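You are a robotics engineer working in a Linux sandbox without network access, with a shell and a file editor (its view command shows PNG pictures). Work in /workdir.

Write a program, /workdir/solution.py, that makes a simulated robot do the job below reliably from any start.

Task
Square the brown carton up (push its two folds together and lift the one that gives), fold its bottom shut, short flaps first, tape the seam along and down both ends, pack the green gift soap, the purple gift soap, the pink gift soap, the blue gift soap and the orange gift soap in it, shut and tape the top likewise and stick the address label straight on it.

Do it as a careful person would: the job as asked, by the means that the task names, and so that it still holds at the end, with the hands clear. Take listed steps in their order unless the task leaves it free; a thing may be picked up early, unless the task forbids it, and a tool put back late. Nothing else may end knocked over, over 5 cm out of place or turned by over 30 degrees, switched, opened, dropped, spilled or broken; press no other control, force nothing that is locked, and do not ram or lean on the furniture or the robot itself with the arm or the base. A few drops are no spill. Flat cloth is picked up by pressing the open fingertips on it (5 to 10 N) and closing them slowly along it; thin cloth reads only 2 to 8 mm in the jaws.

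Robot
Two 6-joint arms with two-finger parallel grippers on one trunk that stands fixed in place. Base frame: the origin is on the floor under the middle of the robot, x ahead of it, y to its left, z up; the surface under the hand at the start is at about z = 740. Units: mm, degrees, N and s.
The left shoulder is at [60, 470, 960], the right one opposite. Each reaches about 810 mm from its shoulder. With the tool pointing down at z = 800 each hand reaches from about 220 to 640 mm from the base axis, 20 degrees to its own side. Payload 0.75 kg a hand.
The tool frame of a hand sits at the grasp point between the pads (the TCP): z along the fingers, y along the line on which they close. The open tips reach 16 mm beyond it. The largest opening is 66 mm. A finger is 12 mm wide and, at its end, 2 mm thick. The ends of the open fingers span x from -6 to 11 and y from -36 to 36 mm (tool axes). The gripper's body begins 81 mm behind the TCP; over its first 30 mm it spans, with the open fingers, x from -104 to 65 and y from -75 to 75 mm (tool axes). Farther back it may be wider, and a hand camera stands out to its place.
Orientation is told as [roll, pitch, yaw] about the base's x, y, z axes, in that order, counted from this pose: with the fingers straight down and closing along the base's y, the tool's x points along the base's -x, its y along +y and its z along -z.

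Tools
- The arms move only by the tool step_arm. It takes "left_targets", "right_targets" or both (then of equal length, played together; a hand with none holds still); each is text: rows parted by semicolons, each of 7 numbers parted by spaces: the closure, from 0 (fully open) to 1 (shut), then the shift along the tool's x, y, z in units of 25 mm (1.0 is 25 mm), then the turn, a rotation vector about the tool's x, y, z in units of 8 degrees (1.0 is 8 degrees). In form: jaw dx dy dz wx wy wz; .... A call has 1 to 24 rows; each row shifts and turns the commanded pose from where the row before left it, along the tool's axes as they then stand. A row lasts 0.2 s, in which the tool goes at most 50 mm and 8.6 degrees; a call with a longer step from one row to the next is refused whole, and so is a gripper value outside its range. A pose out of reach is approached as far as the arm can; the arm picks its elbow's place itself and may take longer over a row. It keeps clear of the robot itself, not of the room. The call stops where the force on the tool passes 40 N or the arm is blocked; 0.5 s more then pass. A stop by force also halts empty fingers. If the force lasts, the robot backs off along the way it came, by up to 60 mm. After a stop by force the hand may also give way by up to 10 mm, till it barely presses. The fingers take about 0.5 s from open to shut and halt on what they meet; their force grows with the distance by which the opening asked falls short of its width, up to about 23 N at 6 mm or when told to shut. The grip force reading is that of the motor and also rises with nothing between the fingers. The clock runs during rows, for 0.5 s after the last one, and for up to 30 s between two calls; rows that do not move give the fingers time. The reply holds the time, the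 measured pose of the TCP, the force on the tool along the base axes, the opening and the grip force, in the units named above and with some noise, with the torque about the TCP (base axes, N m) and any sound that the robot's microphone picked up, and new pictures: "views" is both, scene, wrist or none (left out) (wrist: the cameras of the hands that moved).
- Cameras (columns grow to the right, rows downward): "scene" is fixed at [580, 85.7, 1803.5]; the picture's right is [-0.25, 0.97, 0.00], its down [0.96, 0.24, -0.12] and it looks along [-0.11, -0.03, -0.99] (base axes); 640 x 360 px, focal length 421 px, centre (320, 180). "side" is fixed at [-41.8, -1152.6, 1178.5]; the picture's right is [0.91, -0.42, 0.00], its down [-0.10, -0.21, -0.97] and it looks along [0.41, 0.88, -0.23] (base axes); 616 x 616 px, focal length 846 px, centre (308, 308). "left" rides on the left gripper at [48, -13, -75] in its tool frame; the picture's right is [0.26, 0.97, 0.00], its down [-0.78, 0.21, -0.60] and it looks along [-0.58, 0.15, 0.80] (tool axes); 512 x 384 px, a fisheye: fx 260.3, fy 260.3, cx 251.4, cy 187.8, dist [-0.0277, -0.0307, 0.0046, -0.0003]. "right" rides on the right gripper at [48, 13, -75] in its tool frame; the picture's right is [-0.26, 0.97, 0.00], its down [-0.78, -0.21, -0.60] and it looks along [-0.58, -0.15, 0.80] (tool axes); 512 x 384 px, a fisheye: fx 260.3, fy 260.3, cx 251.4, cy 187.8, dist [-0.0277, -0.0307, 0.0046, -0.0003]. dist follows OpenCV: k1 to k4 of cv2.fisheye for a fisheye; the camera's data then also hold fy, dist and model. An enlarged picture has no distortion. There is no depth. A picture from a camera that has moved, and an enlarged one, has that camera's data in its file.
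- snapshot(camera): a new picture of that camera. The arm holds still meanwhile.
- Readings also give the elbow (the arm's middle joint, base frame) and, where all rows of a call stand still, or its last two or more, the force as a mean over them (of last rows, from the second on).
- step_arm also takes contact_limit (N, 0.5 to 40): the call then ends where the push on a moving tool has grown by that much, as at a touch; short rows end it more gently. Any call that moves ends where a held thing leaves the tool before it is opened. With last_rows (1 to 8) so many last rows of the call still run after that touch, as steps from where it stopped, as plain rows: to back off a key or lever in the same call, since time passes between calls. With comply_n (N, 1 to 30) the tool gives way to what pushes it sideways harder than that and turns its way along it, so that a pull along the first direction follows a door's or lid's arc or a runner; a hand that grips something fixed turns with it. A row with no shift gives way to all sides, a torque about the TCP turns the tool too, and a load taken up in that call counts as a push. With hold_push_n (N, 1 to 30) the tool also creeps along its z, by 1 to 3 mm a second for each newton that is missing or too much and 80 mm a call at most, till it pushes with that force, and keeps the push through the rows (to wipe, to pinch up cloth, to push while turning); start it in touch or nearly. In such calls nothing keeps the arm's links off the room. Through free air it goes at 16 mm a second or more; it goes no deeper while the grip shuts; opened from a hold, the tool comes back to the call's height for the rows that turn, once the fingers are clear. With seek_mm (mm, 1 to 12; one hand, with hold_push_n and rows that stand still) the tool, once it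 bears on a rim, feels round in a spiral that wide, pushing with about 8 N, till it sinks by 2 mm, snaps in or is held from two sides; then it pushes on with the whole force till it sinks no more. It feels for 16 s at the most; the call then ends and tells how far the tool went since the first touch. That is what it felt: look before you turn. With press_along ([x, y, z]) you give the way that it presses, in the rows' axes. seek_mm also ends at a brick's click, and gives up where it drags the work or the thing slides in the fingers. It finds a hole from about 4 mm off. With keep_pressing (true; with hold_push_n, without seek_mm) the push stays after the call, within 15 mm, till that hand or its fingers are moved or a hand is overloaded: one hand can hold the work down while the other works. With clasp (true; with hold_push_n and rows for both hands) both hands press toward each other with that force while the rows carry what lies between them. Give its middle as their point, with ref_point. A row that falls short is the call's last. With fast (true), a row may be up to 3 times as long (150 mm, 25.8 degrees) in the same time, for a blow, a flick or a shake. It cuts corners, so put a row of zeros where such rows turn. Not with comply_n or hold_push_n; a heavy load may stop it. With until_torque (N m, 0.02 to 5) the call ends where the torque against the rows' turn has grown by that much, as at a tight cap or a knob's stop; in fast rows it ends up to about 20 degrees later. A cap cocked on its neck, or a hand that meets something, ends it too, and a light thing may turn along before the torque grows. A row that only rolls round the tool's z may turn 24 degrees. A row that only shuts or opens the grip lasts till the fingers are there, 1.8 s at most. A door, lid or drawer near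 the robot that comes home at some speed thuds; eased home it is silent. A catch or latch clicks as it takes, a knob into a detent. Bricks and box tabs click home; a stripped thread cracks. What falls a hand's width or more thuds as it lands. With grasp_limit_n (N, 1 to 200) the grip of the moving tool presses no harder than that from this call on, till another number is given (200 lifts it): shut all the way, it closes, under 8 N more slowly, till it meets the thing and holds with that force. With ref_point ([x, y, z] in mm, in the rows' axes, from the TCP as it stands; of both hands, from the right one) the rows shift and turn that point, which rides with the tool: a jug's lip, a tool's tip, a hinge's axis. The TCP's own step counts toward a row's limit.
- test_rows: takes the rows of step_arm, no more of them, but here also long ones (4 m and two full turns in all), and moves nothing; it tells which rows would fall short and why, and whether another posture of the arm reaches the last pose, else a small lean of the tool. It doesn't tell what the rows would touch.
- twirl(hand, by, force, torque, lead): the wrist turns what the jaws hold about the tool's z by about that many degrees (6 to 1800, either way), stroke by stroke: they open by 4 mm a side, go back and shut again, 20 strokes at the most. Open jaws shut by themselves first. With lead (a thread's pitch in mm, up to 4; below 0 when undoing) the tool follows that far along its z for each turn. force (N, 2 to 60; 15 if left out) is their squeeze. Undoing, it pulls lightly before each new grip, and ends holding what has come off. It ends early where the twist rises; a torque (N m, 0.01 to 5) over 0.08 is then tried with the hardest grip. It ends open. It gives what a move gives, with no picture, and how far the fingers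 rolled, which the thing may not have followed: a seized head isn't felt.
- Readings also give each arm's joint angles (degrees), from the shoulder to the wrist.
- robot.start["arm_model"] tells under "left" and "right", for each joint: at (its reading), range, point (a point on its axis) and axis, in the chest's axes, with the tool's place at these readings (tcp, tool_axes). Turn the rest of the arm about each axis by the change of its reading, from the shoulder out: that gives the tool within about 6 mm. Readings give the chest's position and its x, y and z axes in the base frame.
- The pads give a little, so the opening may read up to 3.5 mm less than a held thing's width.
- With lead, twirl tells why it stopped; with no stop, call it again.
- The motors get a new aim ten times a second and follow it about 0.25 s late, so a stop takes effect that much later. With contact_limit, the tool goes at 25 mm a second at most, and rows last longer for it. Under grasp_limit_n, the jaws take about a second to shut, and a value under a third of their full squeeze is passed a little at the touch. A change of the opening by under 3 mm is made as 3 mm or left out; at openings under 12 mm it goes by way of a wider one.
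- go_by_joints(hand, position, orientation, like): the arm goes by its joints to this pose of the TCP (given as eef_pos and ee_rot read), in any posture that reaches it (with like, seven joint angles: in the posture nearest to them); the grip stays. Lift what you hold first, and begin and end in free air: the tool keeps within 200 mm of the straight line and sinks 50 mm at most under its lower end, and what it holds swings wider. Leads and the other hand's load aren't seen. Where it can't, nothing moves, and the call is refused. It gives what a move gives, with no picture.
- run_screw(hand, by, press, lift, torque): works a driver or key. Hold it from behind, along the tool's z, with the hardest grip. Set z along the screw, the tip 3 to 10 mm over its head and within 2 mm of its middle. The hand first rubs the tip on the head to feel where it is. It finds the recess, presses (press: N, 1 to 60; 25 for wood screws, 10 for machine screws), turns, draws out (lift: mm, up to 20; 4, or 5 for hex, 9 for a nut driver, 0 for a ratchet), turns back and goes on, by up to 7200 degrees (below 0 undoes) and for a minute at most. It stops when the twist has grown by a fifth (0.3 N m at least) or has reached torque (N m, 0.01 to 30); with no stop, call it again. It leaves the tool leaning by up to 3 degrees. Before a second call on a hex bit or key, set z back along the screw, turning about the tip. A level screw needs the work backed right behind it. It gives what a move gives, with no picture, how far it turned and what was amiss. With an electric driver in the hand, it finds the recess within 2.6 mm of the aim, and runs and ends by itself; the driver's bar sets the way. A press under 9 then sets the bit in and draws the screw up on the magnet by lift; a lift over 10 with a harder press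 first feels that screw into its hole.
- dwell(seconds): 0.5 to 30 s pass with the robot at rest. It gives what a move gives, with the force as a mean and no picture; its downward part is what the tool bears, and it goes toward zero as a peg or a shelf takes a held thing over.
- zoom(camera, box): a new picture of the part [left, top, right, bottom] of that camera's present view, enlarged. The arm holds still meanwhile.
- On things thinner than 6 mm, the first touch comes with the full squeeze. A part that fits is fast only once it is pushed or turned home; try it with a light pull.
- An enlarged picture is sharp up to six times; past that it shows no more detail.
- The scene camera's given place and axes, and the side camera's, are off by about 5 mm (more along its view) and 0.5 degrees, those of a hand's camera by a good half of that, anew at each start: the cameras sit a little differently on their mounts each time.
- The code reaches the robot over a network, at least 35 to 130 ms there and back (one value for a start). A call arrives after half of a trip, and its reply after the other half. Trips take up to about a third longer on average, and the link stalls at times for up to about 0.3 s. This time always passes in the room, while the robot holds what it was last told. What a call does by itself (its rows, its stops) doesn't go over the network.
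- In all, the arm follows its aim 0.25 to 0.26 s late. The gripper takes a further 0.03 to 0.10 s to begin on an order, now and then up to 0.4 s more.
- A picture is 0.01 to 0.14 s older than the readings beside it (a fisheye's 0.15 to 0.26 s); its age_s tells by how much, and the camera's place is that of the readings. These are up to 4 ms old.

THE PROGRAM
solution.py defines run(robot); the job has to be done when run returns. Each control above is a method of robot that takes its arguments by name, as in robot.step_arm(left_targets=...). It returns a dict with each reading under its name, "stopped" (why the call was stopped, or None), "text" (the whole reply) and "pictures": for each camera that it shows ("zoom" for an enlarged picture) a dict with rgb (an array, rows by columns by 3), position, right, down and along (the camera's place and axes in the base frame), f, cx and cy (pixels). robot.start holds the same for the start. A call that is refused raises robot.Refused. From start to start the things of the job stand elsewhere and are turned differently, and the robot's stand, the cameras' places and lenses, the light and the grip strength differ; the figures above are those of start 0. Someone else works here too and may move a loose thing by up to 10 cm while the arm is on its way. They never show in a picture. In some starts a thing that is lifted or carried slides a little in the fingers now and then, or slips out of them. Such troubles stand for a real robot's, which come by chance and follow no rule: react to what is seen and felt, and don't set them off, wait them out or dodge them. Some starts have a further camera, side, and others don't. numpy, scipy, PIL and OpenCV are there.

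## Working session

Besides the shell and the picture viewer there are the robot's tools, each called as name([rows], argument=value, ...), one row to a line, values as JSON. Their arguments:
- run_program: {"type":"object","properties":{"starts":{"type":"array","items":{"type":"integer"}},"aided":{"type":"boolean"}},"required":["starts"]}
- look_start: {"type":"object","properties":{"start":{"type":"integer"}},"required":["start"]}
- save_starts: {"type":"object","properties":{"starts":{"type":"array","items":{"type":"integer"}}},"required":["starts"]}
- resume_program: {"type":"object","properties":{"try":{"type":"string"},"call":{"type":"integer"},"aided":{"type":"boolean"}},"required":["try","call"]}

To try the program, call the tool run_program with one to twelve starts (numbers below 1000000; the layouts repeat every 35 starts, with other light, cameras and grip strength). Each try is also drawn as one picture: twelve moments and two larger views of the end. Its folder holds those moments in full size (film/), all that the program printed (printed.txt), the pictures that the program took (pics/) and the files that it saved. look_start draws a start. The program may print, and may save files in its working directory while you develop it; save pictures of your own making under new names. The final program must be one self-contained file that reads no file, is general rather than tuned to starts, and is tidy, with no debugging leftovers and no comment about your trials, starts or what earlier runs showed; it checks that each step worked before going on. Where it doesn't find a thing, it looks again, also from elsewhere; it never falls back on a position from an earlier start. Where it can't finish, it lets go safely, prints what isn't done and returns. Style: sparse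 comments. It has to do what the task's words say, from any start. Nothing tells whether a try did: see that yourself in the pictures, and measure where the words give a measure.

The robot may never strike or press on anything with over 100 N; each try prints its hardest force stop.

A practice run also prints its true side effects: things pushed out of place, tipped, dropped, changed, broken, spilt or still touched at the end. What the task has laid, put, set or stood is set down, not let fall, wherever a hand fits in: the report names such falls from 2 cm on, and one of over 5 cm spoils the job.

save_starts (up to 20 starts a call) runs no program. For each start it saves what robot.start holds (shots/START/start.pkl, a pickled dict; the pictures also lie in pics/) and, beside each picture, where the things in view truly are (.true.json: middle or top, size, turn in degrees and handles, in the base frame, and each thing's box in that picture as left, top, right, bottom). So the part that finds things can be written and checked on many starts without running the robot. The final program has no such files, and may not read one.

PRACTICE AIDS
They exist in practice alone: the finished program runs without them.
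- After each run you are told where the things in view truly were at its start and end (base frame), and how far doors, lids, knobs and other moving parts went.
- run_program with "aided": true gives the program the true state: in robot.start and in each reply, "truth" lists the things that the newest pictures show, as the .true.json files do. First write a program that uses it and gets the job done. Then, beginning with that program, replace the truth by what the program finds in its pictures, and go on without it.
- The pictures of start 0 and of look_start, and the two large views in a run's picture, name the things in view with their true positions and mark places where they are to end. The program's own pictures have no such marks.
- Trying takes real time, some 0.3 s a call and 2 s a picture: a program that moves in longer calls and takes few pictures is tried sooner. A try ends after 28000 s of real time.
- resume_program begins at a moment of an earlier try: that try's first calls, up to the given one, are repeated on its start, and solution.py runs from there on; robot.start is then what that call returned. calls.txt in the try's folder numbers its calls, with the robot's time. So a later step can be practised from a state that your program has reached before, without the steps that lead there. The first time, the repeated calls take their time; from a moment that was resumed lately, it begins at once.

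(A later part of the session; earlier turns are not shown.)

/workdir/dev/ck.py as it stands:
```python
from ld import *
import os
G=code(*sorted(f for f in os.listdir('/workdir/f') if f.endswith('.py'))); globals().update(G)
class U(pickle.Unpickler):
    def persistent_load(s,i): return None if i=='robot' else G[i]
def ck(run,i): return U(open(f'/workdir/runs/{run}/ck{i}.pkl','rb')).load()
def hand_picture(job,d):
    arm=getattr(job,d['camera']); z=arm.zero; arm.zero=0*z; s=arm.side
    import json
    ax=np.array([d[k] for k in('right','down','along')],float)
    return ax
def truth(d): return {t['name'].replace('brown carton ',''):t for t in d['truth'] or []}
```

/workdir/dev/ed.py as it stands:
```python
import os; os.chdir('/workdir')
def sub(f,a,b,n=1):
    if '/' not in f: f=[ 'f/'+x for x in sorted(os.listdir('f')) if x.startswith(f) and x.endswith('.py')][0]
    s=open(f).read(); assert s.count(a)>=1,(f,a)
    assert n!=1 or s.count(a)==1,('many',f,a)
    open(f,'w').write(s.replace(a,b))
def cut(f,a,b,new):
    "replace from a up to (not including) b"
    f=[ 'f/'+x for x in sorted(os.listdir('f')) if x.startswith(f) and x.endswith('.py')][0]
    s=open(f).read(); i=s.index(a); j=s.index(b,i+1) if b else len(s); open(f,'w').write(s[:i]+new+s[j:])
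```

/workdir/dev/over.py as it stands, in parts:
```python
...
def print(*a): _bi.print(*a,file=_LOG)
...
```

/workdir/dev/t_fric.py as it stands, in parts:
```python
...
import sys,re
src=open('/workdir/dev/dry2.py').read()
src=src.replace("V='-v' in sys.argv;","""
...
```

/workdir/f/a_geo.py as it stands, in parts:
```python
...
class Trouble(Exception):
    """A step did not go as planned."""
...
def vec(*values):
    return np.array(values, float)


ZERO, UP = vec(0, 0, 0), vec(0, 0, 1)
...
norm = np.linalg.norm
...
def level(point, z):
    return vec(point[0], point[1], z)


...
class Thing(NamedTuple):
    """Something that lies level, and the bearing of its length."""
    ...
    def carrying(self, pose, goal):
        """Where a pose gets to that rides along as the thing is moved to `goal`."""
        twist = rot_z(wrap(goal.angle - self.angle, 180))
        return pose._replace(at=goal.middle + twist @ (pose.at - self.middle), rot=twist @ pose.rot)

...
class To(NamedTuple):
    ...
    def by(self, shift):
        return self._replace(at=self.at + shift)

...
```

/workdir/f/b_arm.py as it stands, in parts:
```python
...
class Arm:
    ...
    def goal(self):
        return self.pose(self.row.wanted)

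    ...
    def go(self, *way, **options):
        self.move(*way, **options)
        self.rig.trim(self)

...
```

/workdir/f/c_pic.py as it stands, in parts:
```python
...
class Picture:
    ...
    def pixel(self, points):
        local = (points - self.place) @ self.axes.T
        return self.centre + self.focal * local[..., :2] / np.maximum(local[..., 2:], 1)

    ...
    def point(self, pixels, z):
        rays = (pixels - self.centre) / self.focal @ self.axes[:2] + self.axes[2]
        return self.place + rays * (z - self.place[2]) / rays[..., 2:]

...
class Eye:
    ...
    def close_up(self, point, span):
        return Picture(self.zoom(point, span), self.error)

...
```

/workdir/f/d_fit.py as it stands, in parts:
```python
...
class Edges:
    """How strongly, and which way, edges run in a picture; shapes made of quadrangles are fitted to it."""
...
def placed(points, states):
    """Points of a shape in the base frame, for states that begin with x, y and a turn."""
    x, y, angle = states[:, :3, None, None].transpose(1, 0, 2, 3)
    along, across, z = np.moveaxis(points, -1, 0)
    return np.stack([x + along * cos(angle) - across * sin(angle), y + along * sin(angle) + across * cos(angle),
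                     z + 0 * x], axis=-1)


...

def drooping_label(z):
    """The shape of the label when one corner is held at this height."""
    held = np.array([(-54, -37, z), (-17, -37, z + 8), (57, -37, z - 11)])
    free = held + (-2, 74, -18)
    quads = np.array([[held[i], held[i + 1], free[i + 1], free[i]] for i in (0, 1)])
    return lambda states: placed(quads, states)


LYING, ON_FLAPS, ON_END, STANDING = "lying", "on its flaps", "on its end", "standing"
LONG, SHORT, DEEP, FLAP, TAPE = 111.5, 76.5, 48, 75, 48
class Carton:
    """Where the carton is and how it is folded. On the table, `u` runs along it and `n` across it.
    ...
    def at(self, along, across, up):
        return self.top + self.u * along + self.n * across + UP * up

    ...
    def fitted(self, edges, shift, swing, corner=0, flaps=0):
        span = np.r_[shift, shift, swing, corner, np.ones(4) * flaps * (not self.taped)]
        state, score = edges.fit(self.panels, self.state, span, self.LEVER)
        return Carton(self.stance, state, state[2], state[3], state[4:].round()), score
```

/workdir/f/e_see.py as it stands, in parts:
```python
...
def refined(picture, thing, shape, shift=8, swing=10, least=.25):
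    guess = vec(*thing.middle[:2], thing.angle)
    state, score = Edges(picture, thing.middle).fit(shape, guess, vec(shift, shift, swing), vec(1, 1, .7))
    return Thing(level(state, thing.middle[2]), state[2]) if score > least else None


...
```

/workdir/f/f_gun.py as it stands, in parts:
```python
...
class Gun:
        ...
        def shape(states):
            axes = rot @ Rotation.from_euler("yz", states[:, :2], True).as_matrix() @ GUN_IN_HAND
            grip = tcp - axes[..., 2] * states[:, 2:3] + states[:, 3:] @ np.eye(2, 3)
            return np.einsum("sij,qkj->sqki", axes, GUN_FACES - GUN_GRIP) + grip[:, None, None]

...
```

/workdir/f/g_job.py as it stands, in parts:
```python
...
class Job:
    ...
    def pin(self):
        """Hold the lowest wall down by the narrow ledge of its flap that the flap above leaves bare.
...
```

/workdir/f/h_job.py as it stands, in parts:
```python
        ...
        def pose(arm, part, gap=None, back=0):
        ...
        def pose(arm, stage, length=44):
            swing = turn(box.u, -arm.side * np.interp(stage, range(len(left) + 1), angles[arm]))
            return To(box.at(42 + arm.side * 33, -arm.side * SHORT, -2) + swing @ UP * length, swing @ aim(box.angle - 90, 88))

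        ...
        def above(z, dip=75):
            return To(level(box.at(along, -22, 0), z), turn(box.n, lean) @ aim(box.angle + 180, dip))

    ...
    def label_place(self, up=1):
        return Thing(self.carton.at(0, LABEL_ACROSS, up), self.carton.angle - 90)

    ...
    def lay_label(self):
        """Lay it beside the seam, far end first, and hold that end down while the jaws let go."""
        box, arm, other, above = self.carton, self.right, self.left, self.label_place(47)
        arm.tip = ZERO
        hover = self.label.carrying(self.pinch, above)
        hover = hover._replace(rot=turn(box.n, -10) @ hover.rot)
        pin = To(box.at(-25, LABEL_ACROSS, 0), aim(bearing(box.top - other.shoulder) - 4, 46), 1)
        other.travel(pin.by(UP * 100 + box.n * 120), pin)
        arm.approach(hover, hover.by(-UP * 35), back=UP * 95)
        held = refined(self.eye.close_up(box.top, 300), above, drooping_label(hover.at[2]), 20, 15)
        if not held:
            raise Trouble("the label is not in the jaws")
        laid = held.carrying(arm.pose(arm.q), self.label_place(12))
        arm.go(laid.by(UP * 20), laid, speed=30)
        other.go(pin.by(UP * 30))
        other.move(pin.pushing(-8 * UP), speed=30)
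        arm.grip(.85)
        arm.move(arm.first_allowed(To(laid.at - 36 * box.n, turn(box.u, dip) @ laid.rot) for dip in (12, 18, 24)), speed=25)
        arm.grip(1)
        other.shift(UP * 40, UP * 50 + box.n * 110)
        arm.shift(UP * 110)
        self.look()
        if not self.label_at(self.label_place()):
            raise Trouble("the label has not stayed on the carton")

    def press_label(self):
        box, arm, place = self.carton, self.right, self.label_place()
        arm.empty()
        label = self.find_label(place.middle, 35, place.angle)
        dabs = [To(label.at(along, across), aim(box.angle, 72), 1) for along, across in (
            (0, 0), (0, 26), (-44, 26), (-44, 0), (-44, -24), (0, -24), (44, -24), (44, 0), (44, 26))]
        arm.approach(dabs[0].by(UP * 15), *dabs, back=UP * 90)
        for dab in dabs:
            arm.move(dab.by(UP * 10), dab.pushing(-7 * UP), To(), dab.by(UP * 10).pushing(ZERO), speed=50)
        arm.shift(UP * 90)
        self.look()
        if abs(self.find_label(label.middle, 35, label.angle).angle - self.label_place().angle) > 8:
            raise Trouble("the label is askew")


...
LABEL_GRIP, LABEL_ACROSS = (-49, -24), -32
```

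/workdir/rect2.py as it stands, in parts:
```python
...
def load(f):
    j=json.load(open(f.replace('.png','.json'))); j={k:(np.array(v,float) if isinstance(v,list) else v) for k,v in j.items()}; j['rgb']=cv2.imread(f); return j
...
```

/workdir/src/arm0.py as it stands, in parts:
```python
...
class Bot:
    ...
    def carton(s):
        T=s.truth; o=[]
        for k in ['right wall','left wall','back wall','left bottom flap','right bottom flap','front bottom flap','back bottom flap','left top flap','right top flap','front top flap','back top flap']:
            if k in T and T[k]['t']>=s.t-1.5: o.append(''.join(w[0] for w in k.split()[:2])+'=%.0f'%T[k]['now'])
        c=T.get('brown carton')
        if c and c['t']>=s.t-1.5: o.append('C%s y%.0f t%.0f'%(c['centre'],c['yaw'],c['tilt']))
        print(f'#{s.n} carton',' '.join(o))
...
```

View /workdir/v/a.png

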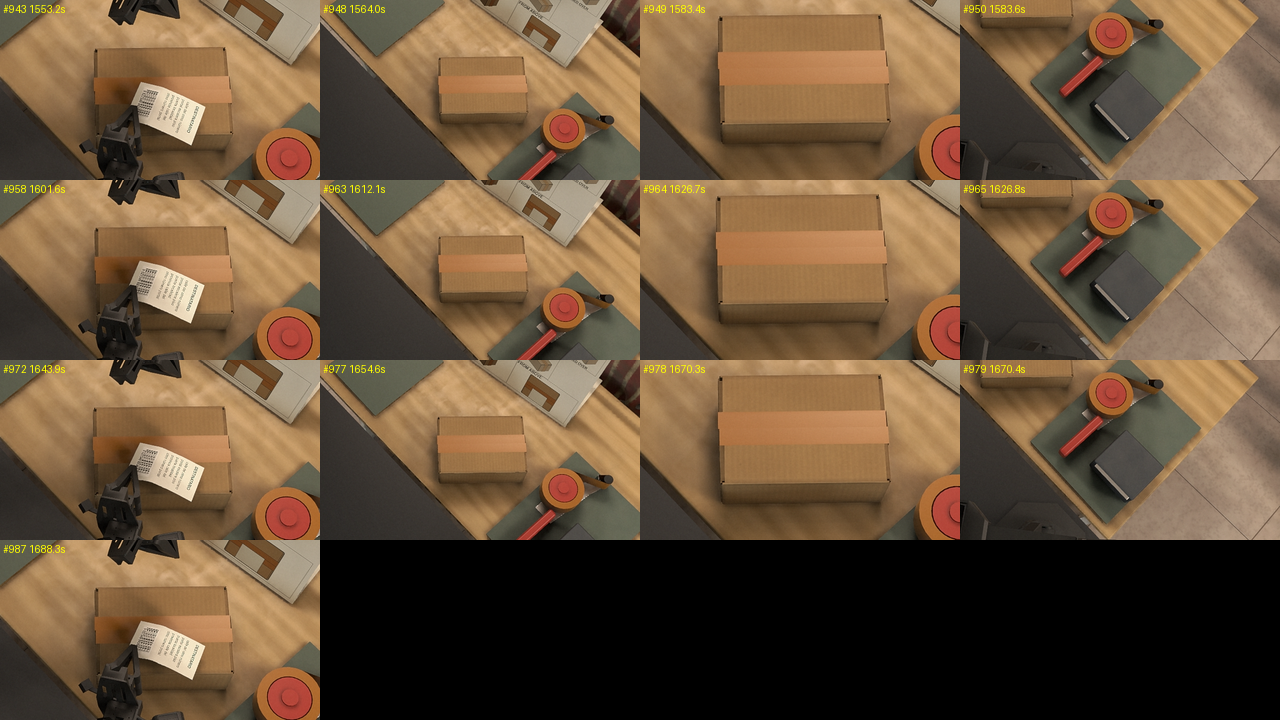

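```bash
cd /workdir && cat > /tmp/e2.py <<'EOF'
import sys; sys.path.insert(0,'/workdir/dev')
from ed import *
cut('d','def drooping_label','LYING, ON_FLAPS','''def drooping_label(z):
    """The shape of the label round the place where it is pinched, at this height."""
    held = np.array([(-5, -13, z), (32, -13, z + 8), (106, -13, z - 11)])
    free = held + (-2, 74, -18)
    quads = np.array([[held[i], held[i + 1], free[i + 1], free[i]] for i in (0, 1)])
    return lambda states: placed(quads, states)


''')
cut('h','        held = refined(self.eye.close_up(box.top, 300), above','        other.go(pin.by(UP * 30))','''        laid = self.straighten_label(Thing(above.at(*LABEL_GRIP), above.angle)).by(-UP * 35)
        arm.go(laid.by(UP * 20), laid, speed=30)
''')
sub('h','''    def press_label(self):''','''    def straighten_label(self, goal):
        """The label may have swung round in the jaws; give the hand's pose that has its pinched corner at `goal`."""
        arm = self.right
        for _ in range(3):
            held = refined(self.eye.close_up(self.carton.top, 300), goal, drooping_label(arm.at[2]), 20, 45)
            if not held:
                raise Trouble("the label is not in the jaws")
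            straight = held.carrying(arm.pose(arm.q), goal)
            if abs(held.angle - goal.angle) < 12:
                return straight
            arm.go(straight, speed=30, spin=15)
        raise Trouble("the label cannot be held straight")

    def press_label(self):''')
EOF
python3 /tmp/e2.py; cat > dev/t_lab10.py <<'EOF'
from ck import *
import glob,json
def old_shape(z):
    held = np.array([(-54, -37, z), (-17, -37, z + 8), (57, -37, z - 11)]); free = held + (-2, 74, -18)
    quads = np.array([[held[i], held[i + 1], free[i + 1], free[i]] for i in (0, 1)])
    return lambda states: placed(quads, states)
def fit(p,thing,shape,shift,swing):
    guess = vec(*thing.middle[:2], thing.angle)
    st,sc=Edges(p, thing.middle).fit(shape, guess, vec(shift, shift, swing), vec(1, 1, .7)); return Thing(level(st,thing.middle[2]),st[2]),sc
def both(p,above):
    z=above.middle[2]+2; goal=Thing(above.at(*LABEL_GRIP),above.angle)
    a,sa=fit(p,above,old_shape(z),20,15); b,sb=fit(p,goal,drooping_label(z),20,45)
    return f"old {(a.middle-above.middle)[:2].round()} {a.angle-above.angle:.1f} s{sa:.2f} | new {(b.at(49,24)-above.middle)[:2].round()} {b.angle-above.angle:.1f} s{sb:.2f} pinch {(b.middle-goal.middle)[:2].round()}"
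for d in sorted(glob.glob('/workdir/runs/1[23]?_start*')):
    run=os.path.basename(d)
    if not os.path.exists(d+'/ck17.pkl'): continue
    try: n0,off,job=ck(run,17)
    except Exception as e: continue
    k=0
    for f in sorted(glob.glob(d+'/shot/*.pkl')):
        n=int(f[-8:-4])
        if n<=n0: continue
        s=pickle.load(open(f,'rb'))
        if s['camera']!='scene': continue
        s['rgb']=cv2.imdecode(s['png'],1)[...,::-1].copy(); p=Picture(s,job.eye.error)
        if norm(p.pixel(job.carton.top)-vec(*p.rgb.shape[1::-1])/2)>120: k=1; continue
        if k: print(run,n,both(p,job.label_place(47))); break
d='/workdir/runs/135_start204/pics/'
def pic(n):
    s=json.load(open(d+f'{n}_zoom.json')); s['rgb']=cv2.imread(d+f'{n}_zoom.png')[...,::-1].copy(); return Picture(s)
p=pic(1012); c=p.point(vec(320,180),835); box=Carton(STANDING,c,47,90,(90,)*4); box,sc=box.fitted(Edges(p,c),30,15); print(box.top,box.angle,sc)
for n in (1007,1022,1037,1052,1013): print(n,both(pic(n),Thing(box.at(0,-32,47),box.angle-90)))
EOF
cd dev && python3 t_lab10.py
```

```text
120_start41 972 old [-2. -5.] -3.4 s0.61 | new [-2. -5.] -3.5 s0.61 pinch [-1. -2.]
120_start42 905 old [ 2. -4.] -3.6 s0.60 | new [ 2. -4.] -3.7 s0.60 pinch [ 2. -1.]
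120_start61 702 old [-4.  1.] -3.2 s0.62 | new [-4.  1.] -3.2 s0.62 pinch [-3.  4.]
124_start103 747 old [-1. -1.] -4.0 s0.66 | new [-1. -1.] -4.0 s0.66 pinch [-0.  2.]
124_start44 851 old [-5.  0.] -3.9 s0.61 | new [-5.  0.] -4.0 s0.61 pinch [-3.  4.]
124_start50 984 old [-1. -0.] -3.1 s0.57 | new [-1. -0.] -3.1 s0.57 pinch [-1.  3.]
124_start51 732 old [-1.  0.] -4.4 s0.60 | new [-1.  0.] -4.5 s0.60 pinch [-0.  5.]
124_start54 821 old [-1. -5.] -4.1 s0.59 | new [-1. -5.] -4.1 s0.59 pinch [-0. -1.]
124_start60 690 old [-2. -3.] -4.1 s0.63 | new [-2. -3.] -4.1 s0.63 pinch [-1.  1.]
124_start66 718 old [-2. -2.] -3.5 s0.57 | new [-2. -2.] -3.5 s0.57 pinch [-1.  1.]
126_start36 886 old [-5. -6.] -4.6 s0.62 | new [-5. -6.] -4.6 s0.62 pinch [-4. -2.]
126_start37 1167 old [-3. -1.] -3.4 s0.61 | new [-3. -1.] -3.4 s0.61 pinch [-1.  2.]
126_start38 1384 old [-1.  1.] -3.9 s0.58 | new [-1.  1.] -3.9 s0.58 pinch [0. 5.]
126_start45 1074 old [-1. -2.] -3.5 s0.60 | new [-1. -2.] -3.5 s0.60 pinch [0. 1.]
126_start47 1279 old [-1. -0.] -3.1 s0.63 | new [-1. -0.] -3.2 s0.64 pinch [0. 2.]
126_start67 1154 old [ 0. -4.] -4.6 s0.51 | new [ 0. -4.] -4.6 s0.51 pinch [1. 1.]
126_start97 936 old [-0. -0.] -3.6 s0.59 | new [-0. -0.] -3.6 s0.59 pinch [1. 3.]
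128_start40 819 old [-2. -5.] -3.7 s0.59 | new [-1. -5.] -3.7 s0.59 pinch [-0. -1.]
128_start46 859 old [-1. -3.] -4.0 s0.66 | new [-1. -3.] -4.0 s0.66 pinch [-1.  1.]
128_start49 1151 old [-1. -3.] -3.8 s0.55 | new [-1. -3.] -3.8 s0.55 pinch [-0.  1.]
128_start56 798 old [-3. -1.] -3.7 s0.60 | new [-3. -1.] -3.7 s0.60 pinch [-2.  2.]
128_start69 1031 old [ 0. -3.] -3.0 s0.53 | new [ 0. -3.] -3.0 s0.53 pinch [1. 0.]
130_start39 780 old [18. 16.] 15.0 s0.25 | new [18. 16.] 15.9 s0.26 pinch [18.  1.]
130_start43 730 old [20. 10.] 4.8 s0.19 | new [-5. 22.] 2.4 s0.21 pinch [-5. 20.]
130_start46 735 old [-7. 19.] 0.8 s0.18 | new [-6. 19.] 1.0 s0.18 pinch [-7. 18.]
130_start53 831 old [20. -4.] -6.1 s0.29 | new [20. -2.] -0.7 s0.29 pinch [20. -1.]
130_start55 692 old [-9. -4.] -0.1 s0.38 | new [-8. -4.] -0.1 s0.38 pinch [-8. -4.]
130_start57 807 old [13. 10.] -2.5 s0.27 | new [13. 10.] -2.5 s0.27 pinch [13. 13.]
130_start58 757 old [19.  8.] 3.0 s0.24 | new [17. 14.] 5.5 s0.24 pinch [16.  9.]
130_start63 712 old [-12.  14.] -1.3 s0.29 | new [-12.  14.] -1.1 s0.29 pinch [-12.  15.]
130_start65 694 old [-3.  2.] -1.0 s0.37 | new [-3.  2.] -1.0 s0.37 pinch [-3.  3.]
132_start100 747 old [14.  6.] -2.9 s0.23 | new [14.  6.] -2.9 s0.23 pinch [15.  9.]
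132_start102 870 old [13.  1.] -15.0 s0.30 | new [12.  0.] -16.1 s0.31 pinch [16. 15.]
132_start138 772 old [20. 18.] 15.0 s0.18 | new [15. 19.] 18.6 s0.21 pinch [15.  2.]
132_start77 732 old [17.  7.] -0.9 s0.21 | new [20.  8.] 3.1 s0.20 pinch [20.  5.]
132_start78 737 old [20. 16.] 12.9 s0.12 | new [-8. 24.] 4.4 s0.20 pinch [-9. 20.]
132_start86 777 old [18. -0.] -13.4 s0.26 | new [17.  1.] -12.2 s0.26 pinch [20. 12.]
132_start87 706 old [16.  8.] -9.7 s0.32 | new [17.  8.] -9.7 s0.32 pinch [19. 17.]
132_start94 754 old [16. 12.] -0.8 s0.27 | new [16. 12.] -0.8 s0.27 pinch [16. 13.]
132_start96 762 old [19.  8.] -0.6 s0.28 | new [19.  8.] -0.5 s0.28 pinch [19.  9.]
133_start104 819 old [0. 0.] -1.4 s0.30 | new [ 1. -0.] -1.6 s0.30 pinch [1. 1.]
133_start109 669 old [-12. -12.] 1.5 s0.28 | new [-12. -12.] 1.3 s0.28 pinch [-12. -13.]
133_start112 787 old [19. 10.] 2.8 s0.21 | new [19. 10.] 2.9 s0.21 pinch [18.  8.]
133_start116 726 old [  0. -15.] 2.2 s0.26 | new [  0. -15.] 2.1 s0.25 pinch [ -0. -17.]
133_start119 724 old [ 13. -10.] -1.1 s0.36 | new [ 12. -10.] -1.2 s0.36 pinch [13. -9.]
133_start122 727 old [20. -1.] -2.5 s0.19 | new [20.  0.] -0.7 s0.19 pinch [20.  1.]
133_start124 716 old [20.  7.] -0.5 s0.15 | new [-1. 21.] 1.2 s0.17 pinch [-1. 20.]
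133_start126 769 old [ 2. 19.] -10.8 s0.25 | new [11. 10.] -10.7 s0.21 pinch [14. 20.]
133_start128 703 old [14.  9.] -11.8 s0.28 | new [14.  9.] -11.8 s0.27 pinch [17. 19.]
133_start133 780 old [-19.   7.] -0.8 s0.22 | new [ 7. 28.] 8.6 s0.21 pinch [ 5. 20.]
133_start137 762 old [ 3. -9.] -0.5 s0.45 | new [ 3. -9.] -0.6 s0.45 pinch [ 3. -8.]
133_start169 834 old [20.  1.] 7.4 s0.23 | new [21.  0.] 5.5 s0.28 pinch [20. -5.]
134_start105 740 old [17. 20.] 15.0 s0.17 | new [14. 21.] 20.3 s0.20 pinch [12.  2.]
134_start106 782 old [13.  7.] -2.0 s0.26 | new [13.  7.] -1.9 s0.26 pinch [14.  9.]
134_start107 751 old [20.  5.] 5.6 s0.18 | new [21.  3.] 5.5 s0.20 pinch [20. -2.]
134_start108 772 old [16. 17.] 15.0 s0.26 | new [-2. 32.] 16.2 s0.40 pinch [-7. 18.]
134_start110 715 old [19.  6.] -1.2 s0.25 | new [19.  6.] -1.3 s0.24 pinch [20.  7.]
134_start111 769 old [20.  5.] -0.6 s0.24 | new [20.  5.] -0.1 s0.24 pinch [20.  5.]
134_start114 777 old [12. 20.] 8.7 s0.17 | new [ 6. 26.] 7.5 s0.22 pinch [ 4. 19.]
134_start115 734 old [20. 18.] 12.8 s0.15 | new [22. 16.] 13.6 s0.17 pinch [20.  4.]
134_start117 756 old [ 6. 20.] 0.6 s0.21 | new [7. 3.] 12.0 s0.23 pinch [ 5. -8.]
134_start118 780 old [16.  8.] 0.3 s0.21 | new [16.  8.] 0.3 s0.21 pinch [16.  8.]
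134_start120 734 old [-0. 19.] 5.0 s0.16 | new [10. 31.] 11.5 s0.24 pinch [ 8. 20.]
134_start130 795 old [13. 10.] -4.2 s0.26 | new [16. 10.] -0.6 s0.25 pinch [16. 11.]
[ 374.  -109.3  835. ] 47.95957991144375 0.34307104
1007 old [-16. -12.] -15.0 s0.21 | new [-13. -13.] -21.8 s0.50 pinch [-3.  6.]
1022 old [-15.  -8.] -15.0 s0.24 | new [-14. -10.] -21.8 s0.52 pinch [-4.  8.]
1037 old [-14. -11.] -15.0 s0.25 | new [-13. -14.] -21.4 s0.38 pinch [-4.  4.]
1052 old [ -9. -11.] -15.0 s0.23 | new [-12. -11.] -21.3 s0.36 pinch [-3.  7.]
1013 old [-13. -20.] 2.4 s0.14 | new [-15. -18.] 2.3 s0.14 pinch [-15. -20.]
```

```bash
cd /workdir/dev && sed -i "s/if norm(p.pixel(job.carton.top)-vec(\*p.rgb.shape\[1::-1\])\/2)>120: k=1; continue/if norm(p.pixel(job.label.middle)-vec(*p.rgb.shape[1::-1])\/2)<norm(p.pixel(job.carton.top)-vec(*p.rgb.shape[1::-1])\/2): k=1; continue/; s/1\[23\]?_start/13?_start/" t_lab10.py && ls ../runs/134_start130/ck*; grep -n "STEP\|step" ../runs/134_start130/log.txt | tail -4 | cut -c1-150; sed -i 's/ck17/ck18/; s/ck(run,17)/ck(run,18)/' t_lab10.py; python3 t_lab10.py
```

```text
../runs/134_start130/ck0.pkl
../runs/134_start130/ck1.pkl
../runs/134_start130/ck10.pkl
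../runs/134_start130/ck11.pkl
../runs/134_start130/ck12.pkl
../runs/134_start130/ck13.pkl
../runs/134_start130/ck14.pkl
../runs/134_start130/ck15.pkl
../runs/134_start130/ck16.pkl
../runs/134_start130/ck17.pkl
../runs/134_start130/ck18.pkl
../runs/134_start130/ck2.pkl
../runs/134_start130/ck3.pkl
../runs/134_start130/ck4.pkl
../runs/134_start130/ck5.pkl
../runs/134_start130/ck6.pkl
../runs/134_start130/ck7.pkl
../runs/134_start130/ck8.pkl
../runs/134_start130/ck9.pkl
130_start39 842 old [-2.  0.] -3.2 s0.59 | new [-2.  0.] -3.2 s0.59 pinch [-1.  3.]
130_start46 952 old [-3. -2.] -5.3 s0.65 | new [-3. -2.] -5.4 s0.65 pinch [-1.  3.]
130_start53 1113 old [ 2. -4.] -4.2 s0.60 | new [ 2. -4.] -4.3 s0.60 pinch [3. 0.]
130_start55 918 old [-4. -5.] -4.6 s0.63 | new [-4. -5.] -4.7 s0.63 pinch [-2. -1.]
130_start57 868 old [-1. -5.] -3.7 s0.52 | new [-1. -5.] -3.7 s0.52 pinch [-0. -1.]
130_start65 891 old [0. 2.] -3.9 s0.60 | new [0. 2.] -3.9 s0.59 pinch [1. 6.]
132_start100 809 old [-3.  2.] -4.0 s0.58 | new [-3.  2.] -4.1 s0.58 pinch [-2.  6.]
132_start102 1310 old [ 1. -1.] -4.6 s0.57 | new [ 1. -1.] -4.6 s0.57 pinch [2. 4.]
132_start138 830 old [-3. -3.] -3.7 s0.64 | new [-3. -3.] -3.8 s0.64 pinch [-2.  1.]
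132_start77 792 old [-1.  1.] -3.2 s0.58 | new [-1.  1.] -3.2 s0.58 pinch [-1.  4.]
132_start78 848 old [-0. -2.] -4.2 s0.57 | new [-0. -1.] -4.2 s0.57 pinch [1. 2.]
132_start86 867 old [ 1. -1.] -4.1 s0.64 | new [ 1. -1.] -4.1 s0.64 pinch [2. 3.]
132_start87 800 old [ 1. -4.] -4.6 s0.58 | new [ 1. -4.] -4.6 s0.58 pinch [2. 0.]
132_start94 817 old [-1. -2.] -3.5 s0.58 | new [-1. -2.] -3.6 s0.58 pinch [-0.  1.]
132_start96 822 old [ 1. -5.] -2.8 s0.62 | new [ 1. -5.] -2.8 s0.62 pinch [ 1. -2.]
133_start104 918 old [-1. -8.] -4.8 s0.60 | new [-1. -8.] -4.8 s0.60 pinch [-0. -3.]
133_start109 811 old [-0. -3.] -4.2 s0.55 | new [-0. -3.] -4.2 s0.55 pinch [1. 1.]
133_start112 878 old [ 0. -3.] -4.6 s0.54 | new [ 0. -3.] -4.7 s0.54 pinch [1. 1.]
133_start116 912 old [-0. -4.] -4.5 s0.54 | new [-0. -3.] -4.6 s0.54 pinch [1. 1.]
133_start119 863 old [-6.  0.] -4.2 s0.46 | new [-6.  0.] -4.2 s0.47 pinch [-4.  4.]
133_start122 802 old [-2. -3.] -3.5 s0.62 | new [-3. -3.] -3.6 s0.62 pinch [-2.  1.]
133_start124 776 old [ 2. -3.] -4.1 s0.55 | new [ 2. -3.] -4.1 s0.55 pinch [3. 1.]
133_start126 828 old [-5. -3.] -4.3 s0.62 | new [-5. -3.] -4.3 s0.62 pinch [-5.  1.]
133_start128 761 old [-5. -2.] -3.8 s0.58 | new [-5. -2.] -3.8 s0.58 pinch [-4.  2.]
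133_start133 858 old [-0. -4.] -4.0 s0.62 | new [ 0. -4.] -4.0 s0.62 pinch [ 1. -0.]
133_start137 861 old [-2. -2.] -4.1 s0.58 | new [-2. -2.] -4.2 s0.58 pinch [-2.  2.]
133_start169 1095 old [-2.  2.] -3.7 s0.64 | new [-2.  2.] -3.7 s0.64 pinch [-1.  5.]
134_start105 798 old [-2. -7.] -4.8 s0.63 | new [-2. -6.] -4.9 s0.63 pinch [-1. -2.]
134_start106 844 old [ 0. -2.] -2.4 s0.53 | new [ 0. -2.] -2.4 s0.53 pinch [1. 0.]
134_start107 1223 old [-2.  1.] -3.5 s0.58 | new [-2.  1.] -3.5 s0.58 pinch [-1.  4.]
134_start108 852 old [-2.  4.] -3.5 s0.59 | new [-2.  4.] -3.5 s0.59 pinch [-1.  7.]
134_start110 773 old [-1. -5.] -3.8 s0.60 | new [-1. -5.] -3.8 s0.60 pinch [ 0. -1.]
134_start111 831 old [-3. -0.] -3.6 s0.57 | new [-3. -0.] -3.7 s0.57 pinch [-2.  3.]
134_start114 839 old [-5. -5.] -4.4 s0.60 | new [-5. -5.] -4.4 s0.60 pinch [-4. -1.]
134_start115 793 old [-1. -1.] -4.9 s0.56 | new [-1. -1.] -4.9 s0.56 pinch [0. 4.]
134_start117 816 old [-2. -1.] -3.8 s0.65 | new [-2. -1.] -3.7 s0.65 pinch [-1.  2.]
134_start118 840 old [-1. -1.] -4.2 s0.51 | new [-1. -1.] -4.2 s0.52 pinch [0. 2.]
134_start120 796 old [-0. -5.] -3.9 s0.58 | new [-0. -5.] -3.9 s0.58 pinch [ 1. -1.]
134_start130 855 old [-3. -7.] -3.2 s0.56 | new [-3. -7.] -3.2 s0.56 pinch [-2. -4.]
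[ 374.  -109.3  835. ] 47.95957991144375 0.34307104
1007 old [-16. -12.] -15.0 s0.21 | new [-13. -13.] -21.8 s0.50 pinch [-3.  6.]
1022 old [-15.  -8.] -15.0 s0.24 | new [-14. -10.] -21.8 s0.52 pinch [-4.  8.]
1037 old [-14. -11.] -15.0 s0.25 | new [-13. -14.] -21.4 s0.38 pinch [-4.  4.]
1052 old [ -9. -11.] -15.0 s0.23 | new [-12. -11.] -21.3 s0.36 pinch [-3.  7.]
1013 old [-13. -20.] 2.4 s0.14 | new [-15. -18.] 2.3 s0.14 pinch [-15. -20.]
```

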